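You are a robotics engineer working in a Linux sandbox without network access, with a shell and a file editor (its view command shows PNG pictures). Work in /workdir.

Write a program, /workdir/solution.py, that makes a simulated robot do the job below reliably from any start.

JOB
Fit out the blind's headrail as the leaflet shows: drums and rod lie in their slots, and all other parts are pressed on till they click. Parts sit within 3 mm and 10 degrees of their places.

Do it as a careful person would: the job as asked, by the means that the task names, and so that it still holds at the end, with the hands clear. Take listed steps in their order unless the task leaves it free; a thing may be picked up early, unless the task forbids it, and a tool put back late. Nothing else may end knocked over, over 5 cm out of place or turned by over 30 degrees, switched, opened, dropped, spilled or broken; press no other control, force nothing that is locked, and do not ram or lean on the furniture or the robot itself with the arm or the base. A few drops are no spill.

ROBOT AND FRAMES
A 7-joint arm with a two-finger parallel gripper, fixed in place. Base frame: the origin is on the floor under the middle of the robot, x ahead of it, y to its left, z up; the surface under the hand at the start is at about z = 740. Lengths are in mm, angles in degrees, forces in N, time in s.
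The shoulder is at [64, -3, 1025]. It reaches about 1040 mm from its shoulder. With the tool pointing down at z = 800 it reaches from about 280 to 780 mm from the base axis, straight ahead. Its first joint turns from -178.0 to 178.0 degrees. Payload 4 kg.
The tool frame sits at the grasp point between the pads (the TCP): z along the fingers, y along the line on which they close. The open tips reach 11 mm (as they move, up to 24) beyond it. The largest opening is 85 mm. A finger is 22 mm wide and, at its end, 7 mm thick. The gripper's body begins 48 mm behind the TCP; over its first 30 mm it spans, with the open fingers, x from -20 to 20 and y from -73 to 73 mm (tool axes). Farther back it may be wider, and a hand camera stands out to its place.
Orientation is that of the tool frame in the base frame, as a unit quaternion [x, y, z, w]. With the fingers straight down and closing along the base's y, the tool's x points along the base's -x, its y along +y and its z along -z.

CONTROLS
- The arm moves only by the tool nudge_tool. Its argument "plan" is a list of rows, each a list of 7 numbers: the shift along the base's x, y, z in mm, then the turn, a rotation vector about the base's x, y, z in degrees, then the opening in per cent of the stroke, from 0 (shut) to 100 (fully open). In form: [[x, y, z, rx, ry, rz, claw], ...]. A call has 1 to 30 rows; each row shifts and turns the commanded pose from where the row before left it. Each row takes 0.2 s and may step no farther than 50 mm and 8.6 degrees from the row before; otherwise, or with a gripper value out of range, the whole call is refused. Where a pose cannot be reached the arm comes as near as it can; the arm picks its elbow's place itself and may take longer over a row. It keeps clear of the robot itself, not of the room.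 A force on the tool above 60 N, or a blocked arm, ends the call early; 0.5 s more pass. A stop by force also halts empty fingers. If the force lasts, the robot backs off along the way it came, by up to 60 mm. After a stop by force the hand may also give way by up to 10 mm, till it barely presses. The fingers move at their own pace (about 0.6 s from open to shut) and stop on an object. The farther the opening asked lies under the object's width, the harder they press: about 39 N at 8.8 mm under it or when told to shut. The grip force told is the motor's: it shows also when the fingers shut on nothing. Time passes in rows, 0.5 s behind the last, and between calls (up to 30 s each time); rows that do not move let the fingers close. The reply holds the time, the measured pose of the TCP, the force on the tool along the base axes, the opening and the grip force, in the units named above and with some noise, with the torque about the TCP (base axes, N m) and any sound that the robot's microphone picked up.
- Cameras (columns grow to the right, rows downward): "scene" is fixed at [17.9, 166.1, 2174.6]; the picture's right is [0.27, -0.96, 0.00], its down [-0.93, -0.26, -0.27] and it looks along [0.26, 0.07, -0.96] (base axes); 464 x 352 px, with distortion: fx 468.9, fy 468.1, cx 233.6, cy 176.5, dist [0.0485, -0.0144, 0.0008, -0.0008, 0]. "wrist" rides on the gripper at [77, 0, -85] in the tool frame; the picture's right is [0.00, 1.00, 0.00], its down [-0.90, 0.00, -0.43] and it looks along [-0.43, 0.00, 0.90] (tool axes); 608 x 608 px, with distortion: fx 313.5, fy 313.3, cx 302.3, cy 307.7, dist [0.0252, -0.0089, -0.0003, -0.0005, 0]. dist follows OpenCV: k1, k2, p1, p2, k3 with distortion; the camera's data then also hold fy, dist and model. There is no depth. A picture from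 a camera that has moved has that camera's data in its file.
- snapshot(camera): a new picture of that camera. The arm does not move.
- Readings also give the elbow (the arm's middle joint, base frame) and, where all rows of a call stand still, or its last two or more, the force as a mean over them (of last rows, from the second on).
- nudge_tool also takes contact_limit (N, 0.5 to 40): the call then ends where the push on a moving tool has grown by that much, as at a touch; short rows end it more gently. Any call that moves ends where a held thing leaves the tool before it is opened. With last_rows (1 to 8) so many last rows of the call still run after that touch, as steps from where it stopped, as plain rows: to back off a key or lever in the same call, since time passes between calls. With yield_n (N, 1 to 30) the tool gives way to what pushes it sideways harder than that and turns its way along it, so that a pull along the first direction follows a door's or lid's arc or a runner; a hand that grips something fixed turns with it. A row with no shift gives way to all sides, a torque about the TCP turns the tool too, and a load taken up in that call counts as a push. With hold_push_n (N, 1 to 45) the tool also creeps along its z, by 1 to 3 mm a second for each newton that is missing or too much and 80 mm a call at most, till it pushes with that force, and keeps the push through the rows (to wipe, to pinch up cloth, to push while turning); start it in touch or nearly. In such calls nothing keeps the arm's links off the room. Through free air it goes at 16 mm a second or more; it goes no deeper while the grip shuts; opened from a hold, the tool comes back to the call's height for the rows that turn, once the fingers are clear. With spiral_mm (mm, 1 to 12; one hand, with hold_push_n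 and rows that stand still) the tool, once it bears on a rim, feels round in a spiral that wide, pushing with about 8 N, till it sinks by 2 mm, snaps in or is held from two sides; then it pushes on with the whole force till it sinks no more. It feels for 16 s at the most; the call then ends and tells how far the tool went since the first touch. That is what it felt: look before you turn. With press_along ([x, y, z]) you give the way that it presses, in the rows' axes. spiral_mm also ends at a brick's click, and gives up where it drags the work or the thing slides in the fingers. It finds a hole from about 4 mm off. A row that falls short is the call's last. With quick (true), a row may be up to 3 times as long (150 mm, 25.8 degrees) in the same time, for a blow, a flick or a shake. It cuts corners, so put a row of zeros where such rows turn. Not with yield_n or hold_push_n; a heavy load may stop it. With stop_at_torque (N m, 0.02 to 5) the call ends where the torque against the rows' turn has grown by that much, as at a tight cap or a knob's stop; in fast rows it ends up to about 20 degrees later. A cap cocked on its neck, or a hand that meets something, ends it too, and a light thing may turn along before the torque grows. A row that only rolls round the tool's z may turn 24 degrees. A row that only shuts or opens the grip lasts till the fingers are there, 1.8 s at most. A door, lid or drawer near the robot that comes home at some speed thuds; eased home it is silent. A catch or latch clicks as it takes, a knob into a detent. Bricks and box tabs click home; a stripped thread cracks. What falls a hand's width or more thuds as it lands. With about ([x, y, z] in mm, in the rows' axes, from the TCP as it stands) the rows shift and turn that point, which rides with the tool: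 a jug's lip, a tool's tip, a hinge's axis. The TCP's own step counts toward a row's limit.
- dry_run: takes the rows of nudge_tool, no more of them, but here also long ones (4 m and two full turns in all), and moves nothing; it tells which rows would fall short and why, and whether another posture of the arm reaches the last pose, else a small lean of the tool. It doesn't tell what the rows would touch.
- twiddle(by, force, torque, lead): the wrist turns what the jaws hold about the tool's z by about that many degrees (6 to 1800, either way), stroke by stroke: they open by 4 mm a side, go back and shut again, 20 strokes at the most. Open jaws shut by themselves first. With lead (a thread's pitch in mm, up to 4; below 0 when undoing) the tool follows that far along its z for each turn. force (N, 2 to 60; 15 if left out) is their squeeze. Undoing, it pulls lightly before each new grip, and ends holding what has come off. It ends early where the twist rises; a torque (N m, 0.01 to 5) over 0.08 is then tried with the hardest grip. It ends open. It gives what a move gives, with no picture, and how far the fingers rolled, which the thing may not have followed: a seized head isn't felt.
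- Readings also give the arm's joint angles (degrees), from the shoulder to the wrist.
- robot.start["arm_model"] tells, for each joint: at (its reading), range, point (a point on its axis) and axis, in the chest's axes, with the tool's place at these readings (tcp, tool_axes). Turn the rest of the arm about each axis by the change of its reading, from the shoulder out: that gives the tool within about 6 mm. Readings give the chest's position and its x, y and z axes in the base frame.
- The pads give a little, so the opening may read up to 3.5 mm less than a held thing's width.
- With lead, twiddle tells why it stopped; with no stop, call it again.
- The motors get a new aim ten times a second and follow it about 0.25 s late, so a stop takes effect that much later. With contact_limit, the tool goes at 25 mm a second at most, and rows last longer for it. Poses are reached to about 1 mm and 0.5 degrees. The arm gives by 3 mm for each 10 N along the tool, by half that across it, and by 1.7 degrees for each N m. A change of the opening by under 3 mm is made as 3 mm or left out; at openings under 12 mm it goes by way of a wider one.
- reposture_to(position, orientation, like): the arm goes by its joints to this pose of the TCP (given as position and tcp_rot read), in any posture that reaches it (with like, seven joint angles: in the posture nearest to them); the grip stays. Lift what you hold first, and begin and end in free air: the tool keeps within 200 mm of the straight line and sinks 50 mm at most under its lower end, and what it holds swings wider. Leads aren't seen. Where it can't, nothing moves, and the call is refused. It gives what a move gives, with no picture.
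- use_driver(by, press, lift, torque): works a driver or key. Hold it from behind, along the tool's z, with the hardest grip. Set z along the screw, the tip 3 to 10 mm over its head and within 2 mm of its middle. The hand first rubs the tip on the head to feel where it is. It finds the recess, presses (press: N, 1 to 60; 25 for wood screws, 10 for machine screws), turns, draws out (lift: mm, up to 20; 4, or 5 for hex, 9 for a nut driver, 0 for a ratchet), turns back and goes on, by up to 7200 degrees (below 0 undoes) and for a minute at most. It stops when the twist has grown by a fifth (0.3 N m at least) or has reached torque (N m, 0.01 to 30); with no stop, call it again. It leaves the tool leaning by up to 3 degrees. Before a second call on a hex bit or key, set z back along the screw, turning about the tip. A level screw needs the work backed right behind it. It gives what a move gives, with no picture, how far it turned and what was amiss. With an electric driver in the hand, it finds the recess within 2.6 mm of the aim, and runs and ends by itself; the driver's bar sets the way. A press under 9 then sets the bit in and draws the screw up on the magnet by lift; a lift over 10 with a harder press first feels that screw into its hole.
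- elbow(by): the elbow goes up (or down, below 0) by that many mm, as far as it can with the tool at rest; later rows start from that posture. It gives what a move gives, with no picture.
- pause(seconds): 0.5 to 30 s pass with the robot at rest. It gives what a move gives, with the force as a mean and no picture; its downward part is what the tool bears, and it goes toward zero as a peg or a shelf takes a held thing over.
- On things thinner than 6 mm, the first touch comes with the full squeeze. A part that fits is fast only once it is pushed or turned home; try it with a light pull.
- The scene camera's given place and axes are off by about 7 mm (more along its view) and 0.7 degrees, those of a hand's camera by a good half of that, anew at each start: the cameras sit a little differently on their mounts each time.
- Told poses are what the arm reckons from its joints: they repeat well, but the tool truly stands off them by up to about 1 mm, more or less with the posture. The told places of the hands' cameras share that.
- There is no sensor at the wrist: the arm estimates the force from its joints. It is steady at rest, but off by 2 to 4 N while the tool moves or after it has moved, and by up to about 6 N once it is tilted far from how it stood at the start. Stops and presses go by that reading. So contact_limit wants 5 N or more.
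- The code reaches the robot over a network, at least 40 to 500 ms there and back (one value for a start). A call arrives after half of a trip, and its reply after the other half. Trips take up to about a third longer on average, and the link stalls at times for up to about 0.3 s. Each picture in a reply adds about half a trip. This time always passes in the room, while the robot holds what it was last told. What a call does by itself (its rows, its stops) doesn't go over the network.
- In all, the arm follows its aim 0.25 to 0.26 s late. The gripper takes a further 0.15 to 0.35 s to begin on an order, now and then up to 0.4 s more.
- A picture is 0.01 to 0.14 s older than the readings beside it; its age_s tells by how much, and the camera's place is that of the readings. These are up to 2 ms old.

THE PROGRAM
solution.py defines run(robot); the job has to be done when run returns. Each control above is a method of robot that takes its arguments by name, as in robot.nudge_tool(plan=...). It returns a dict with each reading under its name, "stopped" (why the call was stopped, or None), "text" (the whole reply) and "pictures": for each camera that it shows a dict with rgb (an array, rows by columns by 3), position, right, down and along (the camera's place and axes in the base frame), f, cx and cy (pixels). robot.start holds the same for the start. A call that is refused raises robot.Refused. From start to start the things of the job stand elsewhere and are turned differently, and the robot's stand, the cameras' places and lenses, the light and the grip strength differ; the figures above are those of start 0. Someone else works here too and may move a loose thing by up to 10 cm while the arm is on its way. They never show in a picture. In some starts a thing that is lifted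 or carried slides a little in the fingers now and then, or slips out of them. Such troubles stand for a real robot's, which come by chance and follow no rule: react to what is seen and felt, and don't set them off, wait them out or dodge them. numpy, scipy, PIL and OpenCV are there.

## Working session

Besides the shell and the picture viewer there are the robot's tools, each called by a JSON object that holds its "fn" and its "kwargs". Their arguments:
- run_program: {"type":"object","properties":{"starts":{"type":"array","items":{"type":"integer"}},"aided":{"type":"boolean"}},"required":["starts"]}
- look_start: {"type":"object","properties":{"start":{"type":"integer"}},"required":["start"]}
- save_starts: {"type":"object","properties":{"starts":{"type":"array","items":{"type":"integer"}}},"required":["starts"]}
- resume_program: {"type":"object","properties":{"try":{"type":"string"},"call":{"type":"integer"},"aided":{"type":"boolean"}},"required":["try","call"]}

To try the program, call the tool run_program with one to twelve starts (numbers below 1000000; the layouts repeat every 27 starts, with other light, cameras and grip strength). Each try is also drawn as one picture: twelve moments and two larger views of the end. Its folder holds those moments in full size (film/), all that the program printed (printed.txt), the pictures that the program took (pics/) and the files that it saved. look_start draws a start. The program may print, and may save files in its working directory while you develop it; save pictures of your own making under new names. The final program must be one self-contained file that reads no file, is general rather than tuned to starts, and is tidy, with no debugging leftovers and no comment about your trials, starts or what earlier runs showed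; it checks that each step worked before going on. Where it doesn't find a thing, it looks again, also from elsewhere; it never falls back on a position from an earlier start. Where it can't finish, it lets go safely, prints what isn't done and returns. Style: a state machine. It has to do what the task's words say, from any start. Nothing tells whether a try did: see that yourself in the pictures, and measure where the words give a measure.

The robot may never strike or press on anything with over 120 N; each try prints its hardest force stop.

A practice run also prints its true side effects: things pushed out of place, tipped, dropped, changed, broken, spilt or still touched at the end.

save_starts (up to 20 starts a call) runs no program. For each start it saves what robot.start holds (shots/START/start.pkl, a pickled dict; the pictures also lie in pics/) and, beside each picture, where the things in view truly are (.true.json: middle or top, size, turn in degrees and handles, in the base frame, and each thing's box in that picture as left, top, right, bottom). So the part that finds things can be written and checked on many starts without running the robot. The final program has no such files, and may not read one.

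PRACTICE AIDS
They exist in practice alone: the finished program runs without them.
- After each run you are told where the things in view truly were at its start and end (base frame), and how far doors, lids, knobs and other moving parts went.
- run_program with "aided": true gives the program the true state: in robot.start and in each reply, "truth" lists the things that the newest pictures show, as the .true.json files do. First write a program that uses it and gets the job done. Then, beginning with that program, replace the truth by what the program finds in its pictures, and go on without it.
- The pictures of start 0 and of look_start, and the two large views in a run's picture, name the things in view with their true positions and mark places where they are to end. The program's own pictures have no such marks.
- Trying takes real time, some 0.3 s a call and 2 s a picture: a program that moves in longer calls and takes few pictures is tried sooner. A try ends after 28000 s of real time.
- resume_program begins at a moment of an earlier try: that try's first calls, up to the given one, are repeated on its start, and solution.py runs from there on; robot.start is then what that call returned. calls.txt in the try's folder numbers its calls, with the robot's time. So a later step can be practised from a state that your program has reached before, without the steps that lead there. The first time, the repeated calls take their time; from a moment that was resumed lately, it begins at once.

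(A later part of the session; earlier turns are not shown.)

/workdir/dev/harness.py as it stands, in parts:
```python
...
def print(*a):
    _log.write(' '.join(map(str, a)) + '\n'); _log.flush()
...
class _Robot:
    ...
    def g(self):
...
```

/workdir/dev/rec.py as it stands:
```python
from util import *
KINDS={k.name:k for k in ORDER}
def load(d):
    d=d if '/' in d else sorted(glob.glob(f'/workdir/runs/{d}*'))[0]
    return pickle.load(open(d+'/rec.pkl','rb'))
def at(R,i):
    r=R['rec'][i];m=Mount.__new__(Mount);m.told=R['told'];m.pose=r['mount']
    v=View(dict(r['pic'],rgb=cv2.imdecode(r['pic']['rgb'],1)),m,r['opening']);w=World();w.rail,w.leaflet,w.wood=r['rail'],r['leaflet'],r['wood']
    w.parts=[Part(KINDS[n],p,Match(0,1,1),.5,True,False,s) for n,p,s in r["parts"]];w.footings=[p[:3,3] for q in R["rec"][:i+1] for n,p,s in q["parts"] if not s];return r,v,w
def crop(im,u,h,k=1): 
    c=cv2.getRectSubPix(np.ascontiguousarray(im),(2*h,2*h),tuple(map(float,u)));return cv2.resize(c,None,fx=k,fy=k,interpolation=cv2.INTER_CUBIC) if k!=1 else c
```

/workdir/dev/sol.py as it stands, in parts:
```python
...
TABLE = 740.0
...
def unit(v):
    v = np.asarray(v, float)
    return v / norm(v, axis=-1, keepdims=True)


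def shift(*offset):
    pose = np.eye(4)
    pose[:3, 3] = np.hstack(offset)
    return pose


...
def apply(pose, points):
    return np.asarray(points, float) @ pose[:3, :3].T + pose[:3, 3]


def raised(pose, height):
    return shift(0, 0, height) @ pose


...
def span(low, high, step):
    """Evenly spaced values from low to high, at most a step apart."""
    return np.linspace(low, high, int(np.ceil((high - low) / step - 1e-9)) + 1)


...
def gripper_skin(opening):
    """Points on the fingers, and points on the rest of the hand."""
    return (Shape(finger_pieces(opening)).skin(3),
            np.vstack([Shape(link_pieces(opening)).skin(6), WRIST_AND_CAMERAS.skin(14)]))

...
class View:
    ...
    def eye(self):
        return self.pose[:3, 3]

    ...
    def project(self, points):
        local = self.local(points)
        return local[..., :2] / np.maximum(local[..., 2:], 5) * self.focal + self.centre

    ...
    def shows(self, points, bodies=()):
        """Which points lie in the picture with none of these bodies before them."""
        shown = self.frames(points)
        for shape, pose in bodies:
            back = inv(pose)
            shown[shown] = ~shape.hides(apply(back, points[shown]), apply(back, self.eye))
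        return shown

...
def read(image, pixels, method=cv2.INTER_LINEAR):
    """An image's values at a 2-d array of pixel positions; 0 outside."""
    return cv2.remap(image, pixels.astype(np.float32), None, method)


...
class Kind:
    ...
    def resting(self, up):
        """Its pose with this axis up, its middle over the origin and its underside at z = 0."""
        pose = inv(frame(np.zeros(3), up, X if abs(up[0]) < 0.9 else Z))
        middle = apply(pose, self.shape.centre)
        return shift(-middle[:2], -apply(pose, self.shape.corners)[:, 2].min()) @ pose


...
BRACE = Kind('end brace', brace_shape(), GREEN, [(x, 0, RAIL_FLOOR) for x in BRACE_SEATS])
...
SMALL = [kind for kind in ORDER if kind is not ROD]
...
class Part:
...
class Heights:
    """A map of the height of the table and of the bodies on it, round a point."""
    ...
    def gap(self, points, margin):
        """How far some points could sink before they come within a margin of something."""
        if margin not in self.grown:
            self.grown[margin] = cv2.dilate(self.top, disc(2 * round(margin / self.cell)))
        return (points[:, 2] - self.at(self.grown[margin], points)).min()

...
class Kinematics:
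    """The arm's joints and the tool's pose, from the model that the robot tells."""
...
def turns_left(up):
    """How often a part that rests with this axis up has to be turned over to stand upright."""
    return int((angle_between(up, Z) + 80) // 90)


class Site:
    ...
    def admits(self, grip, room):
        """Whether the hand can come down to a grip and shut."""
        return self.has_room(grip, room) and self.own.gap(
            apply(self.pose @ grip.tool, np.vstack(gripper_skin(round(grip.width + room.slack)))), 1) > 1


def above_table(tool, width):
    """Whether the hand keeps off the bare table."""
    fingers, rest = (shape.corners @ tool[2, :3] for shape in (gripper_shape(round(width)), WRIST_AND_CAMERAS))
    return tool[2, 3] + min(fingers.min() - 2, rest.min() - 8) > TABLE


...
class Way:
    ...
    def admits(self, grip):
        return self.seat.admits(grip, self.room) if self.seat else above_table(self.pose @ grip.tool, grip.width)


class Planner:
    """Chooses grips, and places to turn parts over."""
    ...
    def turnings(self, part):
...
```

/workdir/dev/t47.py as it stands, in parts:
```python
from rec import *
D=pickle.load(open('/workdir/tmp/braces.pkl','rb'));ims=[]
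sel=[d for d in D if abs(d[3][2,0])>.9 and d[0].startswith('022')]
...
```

View /workdir/tmp/a.png

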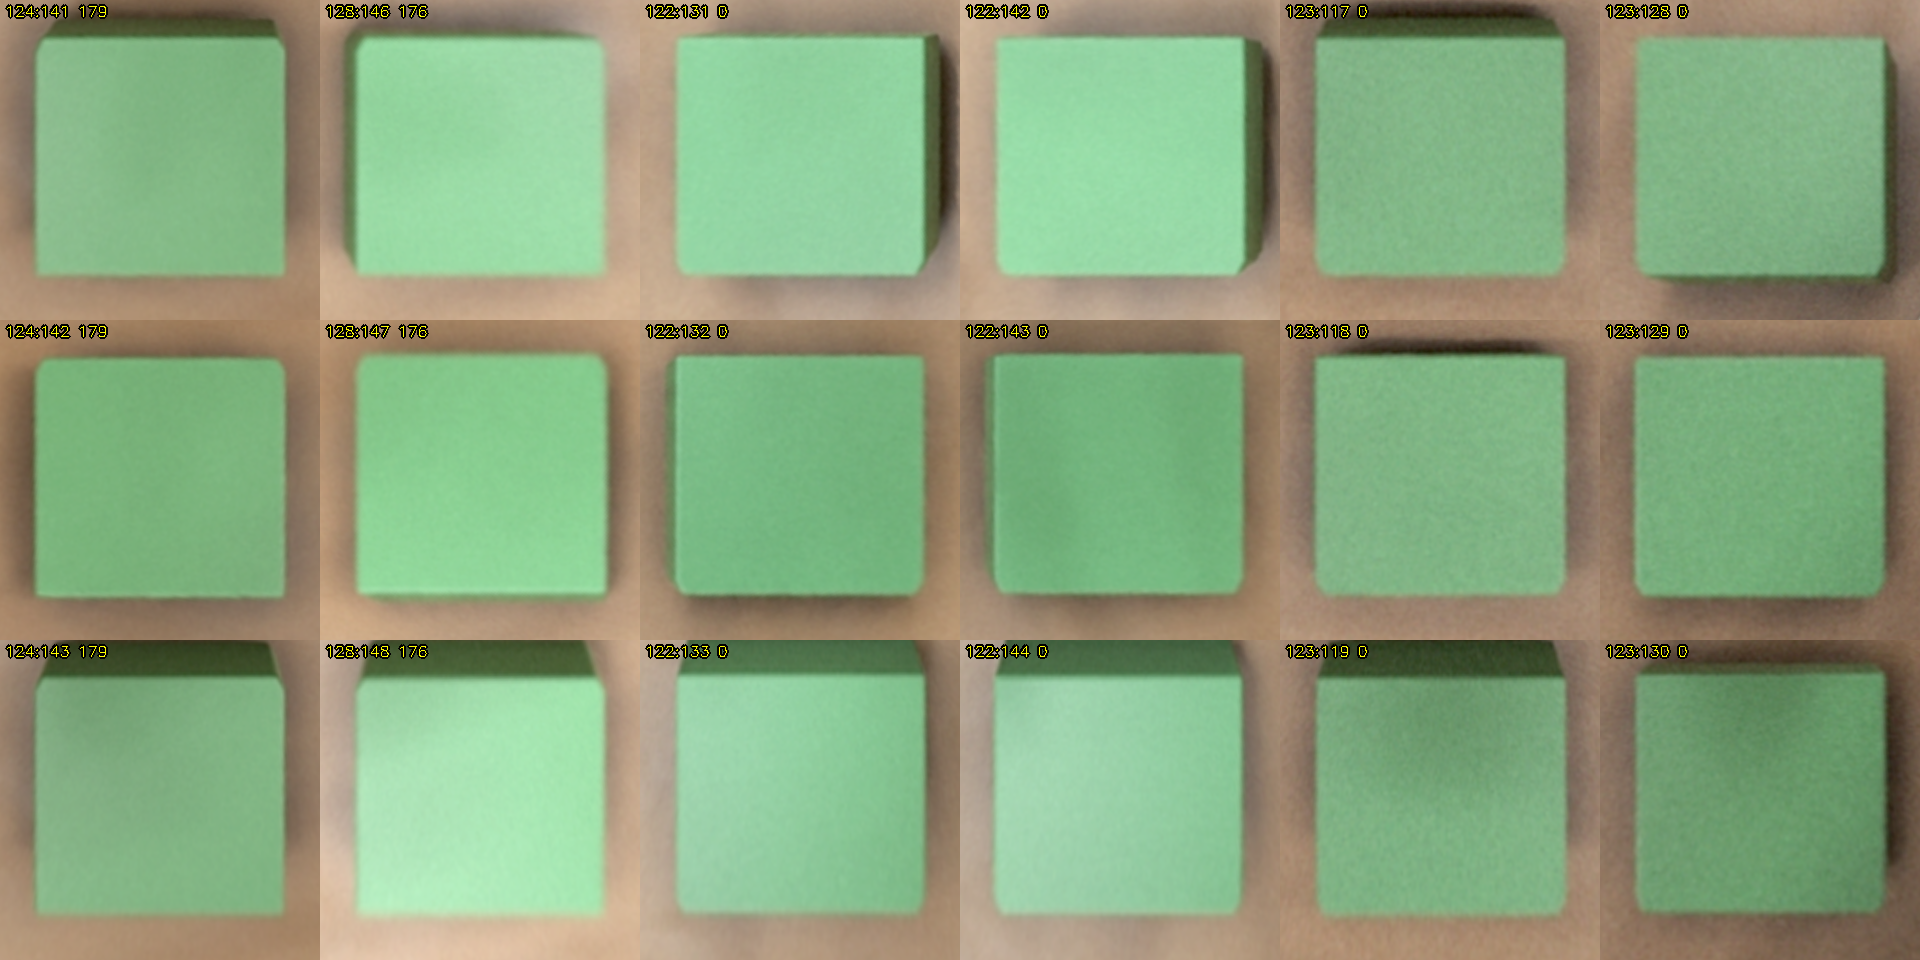

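```bash
cd /workdir/dev; cat > t48.py <<'E'
from rec import *
D=pickle.load(open('/workdir/tmp/braces.pkl','rb'))
def cuts(view,pose):
    centre=pose@shift(BRACE.shape.centre); eye=unit(apply(inv(centre),view.eye))
    steps=span(-7,3,.2); a,b=np.meshgrid(steps,steps); out=[]
    for y,z in ((-1,-1),(1,-1),(1,1),(-1,1)):
        pts=np.dstack([np.full_like(a,6.9*np.sign(eye[0])),y*(24.3+a),z*(24.3+b)])
        tone=read(view.tone,view.project(apply(centre,pts)),cv2.INTER_CUBIC)
        d=norm(tone-tone[(a<-3)&(b<-3)].mean(0),axis=2)
        contrast=min(d[(a>2)&(b<-3)].mean(),d[(b>2)&(a<-3)].mean())
        m=d<0.5*contrast
        _,lab=cv2.connectedComponents(m.astype(np.uint8)); m=lab==lab[10,10]
        ok=contrast>0.06 and view.shows(apply(centre,pts[-1:,-1]),view.hand).all()
        out.append((a[m].max()+b[m].max()-(a+b)[m].max(),contrast) if ok else (np.nan,contrast))
    return np.array(out),abs(eye[0])
for name,i,R,pose,nxt in D:
    rows=[cuts(at(R,k)[1],pose) for k in range(len(R['rec'])-1)]
    print(name[-8:],i,pose[2,:3].round(),nxt[:1],*[f'{f:.1f}{c[:,0].round(1)}' for c,f in rows if f>.3])
E
python3 t48.py | sed 's/\[ /[/g;s/  */ /g' > /tmp/o; grep "\[1\. " /tmp/o | cut -c5-; echo; grep -v "\[1\. " /tmp/o | awk 'NF>6' | cut -c5-
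```

```text
art0 126 [1. -0. -0.] [0] 1.0[1.8 1.8 0.8 0.2]
art0 135 [1. -0. -0.] [1] 1.0[1.8 2. 0.4 0.6]
art2 100 [1. -0. 0.] [90] 1.0[1.8 1.6 0.6 0.6]
art2 104 [1. -0. 0.] [1] 1.0[2. 1.6 0.6 1. ]
art2 113 [1. -0. -0.] [0] 1.0[2. 2. 0.4 0.6]
t109 102 [1. -0. 0.] [0] 1.0[1.6 2. 0.6 1. ]
t109 111 [1. 0. -0.] [0] 1.0[1.8 2.2 0.6 1.2]
t111 130 [1. 0. -0.] [0] 1.0[2. 2. 0.8 0.8]
t111 139 [1. -0. -0.] [1] 1.0[2. 1.8 0.6 0.8]
t112 142 [1. 0. 0.] [90] 1.0[2. 1.8 1.2 0.8]
t112 146 [1. 0. 0.] [1] 1.0[1.8 1.6 1.2 0.8]
t112 155 [1. -0. 0.] [0] 1.0[2. 2.2 0.8 0.6]
t113 114 [1. -0. -0.] [0] 1.0[2. 2.2 0.6 0.6]
t113 123 [1. 0. -0.] [1] 1.0[1.8 2. 0.8 0.4]
t115 105 [1. -0. 0.] [180] 1.0[0.4 0.6 1.8 2. ]
t115 113 [1. 0. -0.] [0] 0.8[1.6 1.8 0.4 0.6] 1.0[1.4 1.8 0.6 0.8]
t116 93 [1. 0. -0.] [90] 1.0[1.4 2.2 0.6 0.8]
t116 97 [1. -0. 0.] [0] 1.0[1.4 2. 0.6 0.6]
t116 106 [1. 0. -0.] [0] 1.0[1.4 1.8 0.8 0.6]
t117 117 [1. -0. 0.] [0] 1.0[1.6 1.8 0.6 0.8]
t117 127 [1. -0. -0.] [0] 1.0[1.8 2.2 0.8 0.4]
t119 297 [1. -0. 0.] [90] 0.9[1.4 2. 0.6 0.8] 0.9[2.2 1.8 1. 1. ]
t119 302 [1. 0. 0.] [0] 0.9[2. 1.8 1.2 0.6] 0.9[1.8 2. 1. 1. ]
t119 313 [1. 0. -0.] [0] 0.9[2.2 1.8 0.6 0.6] 1.0[2. 2. 0.8 1.2]
t122 131 [1. -0. -0.] [0] 0.9[1.8 1.8 0.4 1. ] 1.0[1.6 2. 1. 0.8]
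t122 142 [1. 0. 0.] [0] 0.9[1.8 1.6 0.8 1. ] 1.0[2. 1.8 1. 1. ]
t123 117 [1. 0. -0.] [0] 0.9[2.2 2.2 0.4 0.6] 1.0[2. 2. 0.6 0.6]
t123 128 [1. 0. -0.] [0] 0.9[1.8 1.8 0.6 1.2] 1.0[1.8 2.2 0.8 1. ]
t124 141 [1. -0. -0.] [179] 0.9[0.6 0.8 1.8 1.6] 1.0[0.6 0.8 1.6 1.8]
t125 159 [1. 0. 0.] [90] 0.9[1.8 2.2 0.4 4.2] 1.0[2.4 2. 0.6 1. ]
t125 164 [1. 0. 0.] [0] 0.9[1.6 2.2 0.8 0.8] 1.0[2. 1.8 0.6 0.8]
t125 175 [1. -0. -0.] [0] 0.9[2. 1.8 0.8 0.4] 1.0[1.8 2.2 1.4 0.8]
t126 143 [1. 0. -0.] [0] 0.9[0. 1.4 1. 0.6] 0.9[2.2 2. 0.4 0.8]
t126 154 [1. -0. 0.] [90] 0.9[1.4 2. 0.6 0.6] 0.9[2. 1.4 1. 0.8]
t126 159 [1. -0. 0.] [0] 0.9[1.8 1.8 0.6 0.2] 1.0[1.6 1.8 0.6 0.6]
t127 137 [1. 0. -0.] [90] 1.0[2. 1.8 1. 0.6] 0.9[1.4 2. 1. 0.8]
t127 142 [1. 0. 0.] [0] 0.9[1.8 1.6 0.8 1. ] 0.9[2. 2.2 1. 0.8]
t127 153 [1. 0. -0.] [0] 0.9[2. 2. 1. 0.8] 1.0[2. 2. 1. 1.]
t128 135 [1. -0. -0.] [4] 0.9[1.4 2. 0.4 1. ] 1.0[1.8 2.2 1. 0.6]
t128 146 [1. 0. 0.] [176] 0.9[0.8 1.2 1.6 1.8] 1.0[0.8 0.8 2. 2. ]
t129 133 [1. 0. 0.] [0] 0.9[1.6 2. 0.4 0.4] 1.0[2. 1.8 0.8 0.8]
t129 144 [1. 0. -0.] [3] 0.9[5.8 1.6 0.6 0.6] 1.0[2. 2. 1. 0.8]

t119 323 [0. -0. 1.] [1] 0.8[0. 1.8 0.4 0.6]
t124 151 [0. -1. -0.] [0] 0.3[1.6 2.8 4.4 1. ]
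t124 156 [0. -0. 1.] [0] 0.3[3.8 3.6 1.2 0.6]
t125 180 [-0. -0. 1.] [0] 0.3[1.2 4. nan 1.6]
```

```bash
cd /workdir/dev; cat > t49.py <<'E'
from rec import *
R=load('022_start128'); r,v,w=at(R,230); pl=Planner(w,Kinematics(R['start']))
for kind in SMALL:
    print(kind.name)
    for up in kind.distinct_ups:
        rest=raised(kind.resting(up),TABLE); res={}
        for way in pl.turnings(Part(kind,rest)):
            own=Heights([(kind.shape,rest)],np.zeros(3),100,.5)
            gs=[g for g in way.grips if way.admits(g) and above_table(rest@g.tool,g.width) and own.gap(apply(rest@g.tool,np.vstack(gripper_skin(round(g.width+9)))),1)>1]
            k=tuple(way.pose[2,:3].round(1)+0.)
            if gs: res[k]=min(res.get(k,99),way.cost+min(g.cost for g in gs))
        print('  ',up.round(2),turns_left(up),'->',{str(np.array(k)):round(float(c)) for k,c in res.items()})
E
python3 t49.py | sed 's/  */ /g'
```

```text
drum cradle
 [0. 0. 1.] 0 -> {'[0. 0. 1.]': 10}
 [1. 0. 0.] 1 -> {'[0. 0. 1.]': 14, '[1. 0. 0.]': 21}
 [-0. 1. 0.] 1 -> {'[0. 0. 1.]': 12, '[0. 1. 0.]': 21}
 [ 0. 0. -1.] 2 -> {'[1. 0. 0.]': 23, '[0. 1. 0.]': 20, '[ 0. -1. 0.]': 20, '[ 0. 0. -1.]': 30, '[-1. 0. 0.]': 23}
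tilt gear
 [1. 0. 0.] 1 -> {'[1. 0. 0.]': 20, '[0. 0. 1.]': 11}
 [0. 0. 1.] 0 -> {'[0. 0. 1.]': 10}
 [-0. -1. -0.] 1 -> {'[0. 0. 1.]': 11, '[ 0. -1. 0.]': 21}
 [-0. -0. -1.] 2 -> {'[1. 0. 0.]': 21, '[ 0. -1. 0.]': 21, '[ 0. 0. -1.]': 31, '[-1. 0. 0.]': 21, '[0. 1. 0.]': 21}
 [-1. 0. 0.] 1 -> {'[0. 0. 1.]': 10, '[-1. 0. 0.]': 20}
 [ 0. 1. -0.] 1 -> {'[0. 0. 1.]': 11, '[0. 1. 0.]': 21}
cord lock
 [1. 0. 0.] 1 -> {'[1. 0. 0.]': 20, '[0. 0. 1.]': 10}
 [0. 0. 1.] 0 -> {'[0. 0. 1.]': 10}
 [-0. 1. -0.] 1 -> {'[0. 0. 1.]': 11, '[0. 1. 0.]': 21}
 [-0. -0. -1.] 2 -> {'[1. 0. 0.]': 21, '[0. 1. 0.]': 21, '[-1. 0. 0.]': 21, '[ 0. 0. -1.]': 30, '[ 0. -1. 0.]': 21}
ladder drum
 [ 1. 0. -0.] 1 -> {'[1. 0. 0.]': 20, '[0. 0. 1.]': 11}
 [ 0. 0.71 -0.71] 2 -> {'[ 0. 0.7 -0.7]': 34, '[ 0. 0. -1.]': 34, '[0. 1. 0.]': 24, '[0. 0.7 0.7]': 24}
 [ 0. 0. -1.] 2 -> {'[1. 0. 0.]': 21, '[ 0. 0.7 -0.7]': 33, '[ 0. 0. -1.]': 31, '[0. 1. 0.]': 24, '[ 0. -0.7 -0.7]': 33, '[ 0. -1. 0.]': 24, '[-1. 0. 0.]': 21}
 [-0. 1. -0.] 1 -> {'[0. 1. 0.]': 23, '[0. 0.7 0.7]': 24, '[0. 0. 1.]': 14}
 [0. 0.71 0.71] 1 -> {'[0. 1. 0.]': 24, '[0. 0.7 0.7]': 24, '[0. 0. 1.]': 14}
 [0. 0. 1.] 0 -> {'[0. 0. 1.]': 11}
drum clip
 [-0. -0. 1.] 0 -> {'[0. 0. 1.]': 11}
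 [ 1. -0. -0.] 1 -> {'[0. 0. 1.]': 12, '[1. 0. 0.]': 21}
 [0. 1. 0.] 1 -> {'[0. 0. 1.]': 11, '[0. 1. 0.]': 21}
 [-0. -0. -1.] 2 -> {'[1. 0. 0.]': 21, '[0. 1. 0.]': 21, '[ 0. 0. -1.]': 31, '[ 0. 0.7 -0.7]': 31, '[-1. 0. 0.]': 21, '[ 0. -1. 0.]': 21, '[ 0. -0.7 -0.7]': 31}
 [ 0. 0.73 -0.68] 2 -> {'[0. 1. 0.]': 21, '[ 0. 0. -1.]': 31, '[ 0. 0.7 -0.7]': 31}
end brace
 [1. 0. 0.] 1 -> {'[1. 0. 0.]': 21, '[0. 0. 1.]': 12}
 [-0. -1. 0.] 1 -> {'[ 0. -1. 0.]': 21, '[0. 0. 1.]': 11}
 [ 0. 0. -1.] 2 -> {'[1. 0. 0.]': 23, '[ 0. -1. 0.]': 21, '[ 0. 0. -1.]': 30, '[-1. 0. 0.]': 23, '[0. 1. 0.]': 21}
 [0. 0. 1.] 0 -> {'[0. 0. 1.]': 11}
valance hook
 [-0. -0. 1.] 0 -> {'[0. 0. 1.]': 11}
 [-0. 0.82 -0.57] 2 -> {'[ 0. 0.8 -0.6]': 31}
 [1. 0. 0.] 1 -> {'[0. 0. 1.]': 14, '[1. 0. 0.]': 23}
 [-1. 0. 0.] 1 -> {'[0. 0. 1.]': 14, '[-1. 0. 0.]': 23}
 [-0. -1. -0.] 1 -> {'[0. 0. 1.]': 14, '[ 0. -1. 0.]': 22}
 [-0. -0. -1.] 2 -> {'[1. 0. 0.]': 24, '[-1. 0. 0.]': 24, '[ 0. -1. 0.]': 23, '[ 0. 0. -1.]': 30}
```

```bash
cd /workdir/dev; show(){ echo "=== $1 $2"; sed -n "$2p" ../runs/022_start$1/log.txt | sed 's/stopped in row [0-9]*: the force on the tool changed.*/STOP/' | grep -v "^    pic\|cpu\|^CHOOSE" | cut -c1-${3:-150}; }; show 124 320,342; show 124 372,388;  show 126 668,681; show 128 1513,1533; show 128 1584,1597; show 128 2787,2802
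```

```text
=== 124 320,342
    223 repo -> [69.6 -601.1 833.1] F[0.1 0.3 0.4] o64.9 
  plan table axis [0.0 1.0 0.0] lean 25>65 tip [-8.9 0.0 14.0] w48.7 slack 16 flat edges 0.77 path 25
GRASP t=543 cord lock (223.5, 0, 18)
    225 [0.3 -0.2 0.0 0.0 0.0 0.5] c76 -> [69.6 -601.1 833.2] F[0.1 0.2 0.5] o64.9 
    226 [0.1 -0.1 -36.3 -0.0 -0.0 0.1] c76 -> [70.3 -600.7 796.5] F[-0.2 3.0 1.5] o64.9 
    227 [-0.1 -0.2 -30.9 -0.0 -0.0 0.1] c76 -> [70.1 -601.3 765.4] F[0.2 2.5 -1.3] o64.9 
    228 [0.0 0.0 0.0 0.0 0.0 0.0] c0 -> [70.2 -601.1 765.4] F[0.3 2.5 -1.1] o49.3 
    229 [0.0 0.0 3.0 0.0 0.0 0.0] c0 -> [69.9 -600.9 768.6] F[0.6 0.8 -1.8] o49.3 
    230 [0.0 0.0 3.0 0.0 0.0 0.0] c0 -> [70.0 -601.0 771.0] F[0.6 1.2 -1.8] o49.3 
    231 [0.0 0.0 71.0 0.0 0.0 0.0] c0 -> [69.9 -601.0 842.2] F[-0.4 0.1 0.2] o49.3 
CARRY t=557 cord lock (223.5, 0, 18)
    232 [-16.1 4.0 5.6 -19.3 39.1 151.0] c0 -> [52.8 -598.5 848.9] F[2.1 3.1 0.3] o49.3 
    233 [-8.3 2.0 -7.8 -18.0 -22.0 78.1] c0 -> [43.6 -597.0 840.5] F[-0.4 3.7 -2.6] o49.3 
  track [-0.9 0.1 0.1 -0.2 0.4 0.0] edges 0.81 colour 0.36
SET_DOWN t=567 cord lock (223.5, 0, 18)
    235 [2.0 1.9 0.0 0.1 0.0 -0.1] c0 -> [45.4 -595.0 840.5] F[-0.7 2.8 -2.4] o49.3 
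    236 [0.0 -0.0 -71.6 0.0 -0.0 0.0] c0 -> [45.0 -594.9 793.3] F[-1.1 2.0 0.0] o48.8 STOP
cord lock: it touched down too early
RECOVER t=574 cord lock (223.5, 0, 18)
    237 [0.0 0.0 0.0 0.0 0.0 0.0] c0 -> [45.0 -594.9 793.3] F[-1.0 2.0 -0.1] o48.8 
=== 124 372,388
    258 repo -> [-120.8 -653.6 873.5] F[0.2 1.1 0.9] o48.0 
    259 repo -> [54.6 -596.3 836.0] F[-1.7 -0.3 -0.3] o48.0 
  plan seat axis [1.0 0.0 0.0] lean 10>10 tip [0.0 -3.1 14.1] w31.8 slack 16 flat edges 0.85 path 13
GRASP t=628 cord lock (223.5, 0, 18)
    261 [-0.1 1.3 0.0 0.0 -0.0 0.7] c56 -> [54.3 -595.3 835.9] F[-0.1 0.0 1.3] o48.0 
    262 [0.1 0.1 -22.3 0.0 -0.0 0.0] c56 -> [54.4 -594.4 813.3] F[-1.1 -0.4 1.8] o48.0 
    263 [0.0 -0.2 -36.8 -0.0 -0.0 0.0] c56 -> [54.6 -594.7 776.9] F[1.6 0.8 0.3] o48.0 
    264 [0.0 0.0 0.0 0.0 0.0 0.0] c0 -> [54.5 -594.7 776.8] F[1.6 0.6 0.4] o31.9 
    265 [0.0 0.0 3.0 0.0 0.0 0.0] c0 -> [54.5 -594.1 780.1] F[1.1 1.6 -1.5] o31.9 
    266 [0.0 0.0 3.0 0.0 0.0 0.0] c0 -> [54.2 -594.6 782.9] F[1.0 1.9 -2.9] o31.9 
    267 [0.0 0.0 71.1 0.0 0.0 0.0] c0 -> [54.5 -594.6 853.7] F[-1.5 1.2 -1.7] o31.9 
CARRY t=640 cord lock (223.5, 0, 18)
    268 [77.4 -107.4 7.5 -0.0 -0.1 -131.1] c0 -> [67.8 -612.7 855.0] F[-1.2 1.4 -0.4] o19.6 stopped in row 6: the held thing left the tool; the comman
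    269 [0.0 0.0 0.0 0.0 0.0 0.0] c0 -> [67.8 -612.5 854.8] F[-0.4 1.2 -0.6] o0.0 
cord lock: it slipped out of the fingers
RECOVER t=643 cord lock (223.5, 0, 18)
=== 126 668,681
  plan table axis [0.0 1.0 0.0] lean 20>70 tip [-2.7 0.0 11.6] w33.6 slack 16 flat edges 0.91 path 10
GRASP t=912 drum clip (-155, 0, 35.3)
    457 [-1.0 -0.5 0.0 0.0 0.3 0.6] c58 -> [388.8 -231.9 835.2] F[-2.1 -0.1 0.1] o49.5 
    458 [-0.1 -0.1 -43.3 0.0 -0.1 0.1] c58 -> [388.1 -231.6 791.9] F[-3.3 0.7 -1.2] o49.5 
    459 [0.2 -0.2 -21.2 0.0 -0.1 0.1] c58 -> [388.0 -232.2 771.5] F[-1.6 0.1 0.9] o49.5 
    460 [0.0 0.0 0.0 0.0 0.0 0.0] c0 -> [388.7 -232.2 771.4] F[-1.9 0.6 0.5] o33.5 
    461 [0.0 0.0 3.0 0.0 0.0 0.0] c0 -> [388.9 -232.0 774.3] F[-0.9 -0.9 -0.4] o33.5 
    462 [0.0 0.0 3.0 0.0 0.0 0.0] c0 -> [388.6 -231.8 776.8] F[-0.9 -0.4 0.1] o33.5 
    463 [0.0 0.0 70.8 0.0 0.0 0.0] c0 -> [388.4 -232.1 848.6] F[-3.0 -0.5 -1.0] o33.5 
CARRY t=921 drum clip (-155, 0, 35.3)
    464 [163.7 142.7 -10.5 -89.4 -10.4 6.9] c0 -> [540.4 -99.5 844.1] F[0.0 -0.3 0.8] o0.0 stopped in row 21: the held thing left the tool; the comman
    465 [0.0 0.0 0.0 0.0 0.0 0.0] c0 -> [540.3 -99.5 843.9] F[-0.1 -1.0 0.6] o0.0 
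drum clip: it slipped out of the fingers
RECOVER t=928 drum clip (-155, 0, 35.3)
=== 128 1513,1533
  plan table axis [0.0 1.0 0.0] lean 15>15 tip [-4.9 -6.5 8.3] w22.9 slack 16 flat edges 0.71 path 8
GRASP t=2052 valance hook (-50, -26.8, 38.8)
    1058 [-0.7 0.2 0.0 0.1 -0.2 1.3] c46 -> [753.7 298.2 837.7] F[-1.1 0.6 -0.2] o39.2 
    1059 [-0.0 -0.1 -48.0 -0.1 0.0 0.1] c46 -> [753.2 298.1 788.7] F[0.1 0.4 0.6] o38.8 
    1060 [0.1 -0.0 -21.3 -0.1 0.0 0.1] c46 -> [753.8 298.2 768.4] F[-0.3 -1.0 -1.3] o38.8 
    1061 [0.0 0.0 0.0 0.0 0.0 0.0] c0 -> [753.8 298.3 768.7] F[-0.3 -1.1 -1.2] o22.8 
    1062 [0.0 0.0 3.0 0.0 0.0 0.0] c0 -> [753.6 297.6 770.9] F[0.6 0.3 -1.2] o22.8 
    1063 [0.0 0.0 3.0 0.0 0.0 0.0] c0 -> [753.2 297.6 774.3] F[0.5 0.3 -0.7] o22.8 
    1064 [0.0 0.0 72.1 0.0 0.0 0.0] c0 -> [753.3 297.9 847.1] F[-1.4 -1.2 -1.0] o22.8 
CARRY t=2063 valance hook (-50, -26.8, 38.8)
    1065 [-74.4 -104.2 -0.3 -0.0 -0.0 66.9] c0 -> [678.9 194.5 846.2] F[0.6 -0.7 -0.8] o22.8 
  track [-0.1 0.0 -0.0 -0.2 -0.0 -0.3] edges 0.70 colour 0.54
SET_DOWN t=2067 valance hook (-50, -26.8, 38.8)
    1067 [0.1 -0.8 0.0 -0.1 0.1 0.0] c0 -> [678.6 193.8 846.5] F[0.6 1.0 -1.8] o22.8 
    1068 [0.1 -0.0 -71.6 -0.0 0.0 0.0] c0 -> [678.5 194.2 818.4] F[-2.8 -2.9 0.2] o0.0 stopped in row 6: the held thing left the tool; the commanded p
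valance hook: it touched down too early
RECOVER t=2071 valance hook (-50, -26.8, 38.8)
    1069 [0.0 0.0 0.0 0.0 0.0 0.0] c0 -> [678.5 194.2 818.4] F[-2.8 -2.9 0.2] o0.0 
valance hook: it slipped out of the fingers
RECOVER t=2072 valance hook (-50, -26.8, 38.8)
=== 128 1584,1597
  plan table axis [0.0 1.0 0.0] lean 25>65 tip [-3.3 0.0 22.7] w9.8 slack 16 flat edges 0.71 path 11
GRASP t=2151 valance hook (-50, -26.8, 38.8)
    1105 [1.2 -0.2 0.0 0.0 -0.0 -1.1] c30 -> [670.4 222.3 838.8] F[-2.1 -0.2 2.0] o26.0 
    1106 [0.2 0.1 -48.3 -0.1 0.0 -0.0] c30 -> [670.8 222.6 789.8] F[-1.8 -3.3 1.9] o26.0 
    1107 [0.1 -0.0 -21.9 -0.1 0.0 -0.0] c30 -> [670.8 222.4 767.9] F[-2.5 -2.0 0.5] o26.0 
    1108 [0.0 0.0 0.0 0.0 0.0 0.0] c0 -> [670.9 222.5 767.9] F[-2.5 -2.0 0.6] o10.0 
    1109 [0.0 0.0 3.0 0.0 0.0 0.0] c0 -> [670.8 222.5 770.6] F[-2.5 -2.3 -0.5] o10.0 
    1110 [0.0 0.0 3.0 0.0 0.0 0.0] c0 -> [670.9 222.5 773.7] F[-2.8 -0.9 0.5] o10.0 
    1111 [0.0 0.0 72.3 0.0 0.0 0.0] c0 -> [670.4 222.8 846.4] F[-3.9 -1.0 -2.4] o10.0 
CARRY t=2162 valance hook (-50, -26.8, 38.8)
    1112 [11.7 -34.9 4.1 84.6 29.5 -18.8] c0 -> [682.4 187.6 850.2] F[-3.5 -1.0 -4.1] o0.0 stopped in row 18: the held thing left the tool; the comman
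    1113 [0.0 0.0 0.0 0.0 0.0 0.0] c0 -> [682.4 187.6 850.3] F[-3.5 -1.1 -4.0] o0.0 
valance hook: it slipped out of the fingers
RECOVER t=2168 valance hook (-50, -26.8, 38.8)
=== 128 2787,2802
  plan table axis [1.0 0.0 0.0] lean 0>0 tip [0.0 -7.5 21.4] w19.8 slack 16 flat edges 0.80 path 4
GRASP t=3554 valance hook (-50, -26.8, 38.8)
    1948 [-0.0 -0.5 0.0 0.2 0.3 -0.5] c42 -> [370.2 189.1 836.6] F[-4.0 -0.2 1.3] o36.5 
    1949 [-0.2 0.1 -43.2 -0.0 -0.0 0.0] c42 -> [368.6 189.1 793.1] F[-1.7 -1.2 0.1] o36.5 
    1950 [0.3 0.1 -27.0 -0.0 -0.0 0.0] c42 -> [368.8 189.0 766.1] F[-3.2 -1.4 1.4] o36.5 
    1951 [0.0 0.0 0.0 0.0 0.0 0.0] c0 -> [368.8 189.0 766.2] F[-3.2 -1.4 1.4] o20.0 
    1952 [0.0 0.0 3.0 0.0 0.0 0.0] c0 -> [369.6 188.5 769.3] F[-3.5 -2.6 0.4] o20.0 
    1953 [0.0 0.0 3.0 0.0 0.0 0.0] c0 -> [369.4 188.5 772.0] F[-3.3 -2.4 0.3] o20.0 
    1954 [0.0 0.0 69.8 0.0 0.0 0.0] c0 -> [368.7 189.1 842.1] F[-3.0 -2.1 0.1] o20.0 
CARRY t=3564 valance hook (-50, -26.8, 38.8)
    1955 [-0.1 0.6 -0.1 0.0 -0.0 0.3] c0 -> [368.8 189.1 842.1] F[-2.0 -1.7 -1.4] o20.0 
  track [-0.6 -0.1 -2.7 0.1 3.4 0.1] edges 0.79 colour 0.78
valance hook: there is no place to set it down
RECOVER t=3566 valance hook (-50, -26.8, 38.8)
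    1957 [0.0 0.0 0.0 0.0 0.0 0.0] c0 -> [368.8 189.1 842.2] F[-2.1 -1.6 -1.4] o20.0 
```

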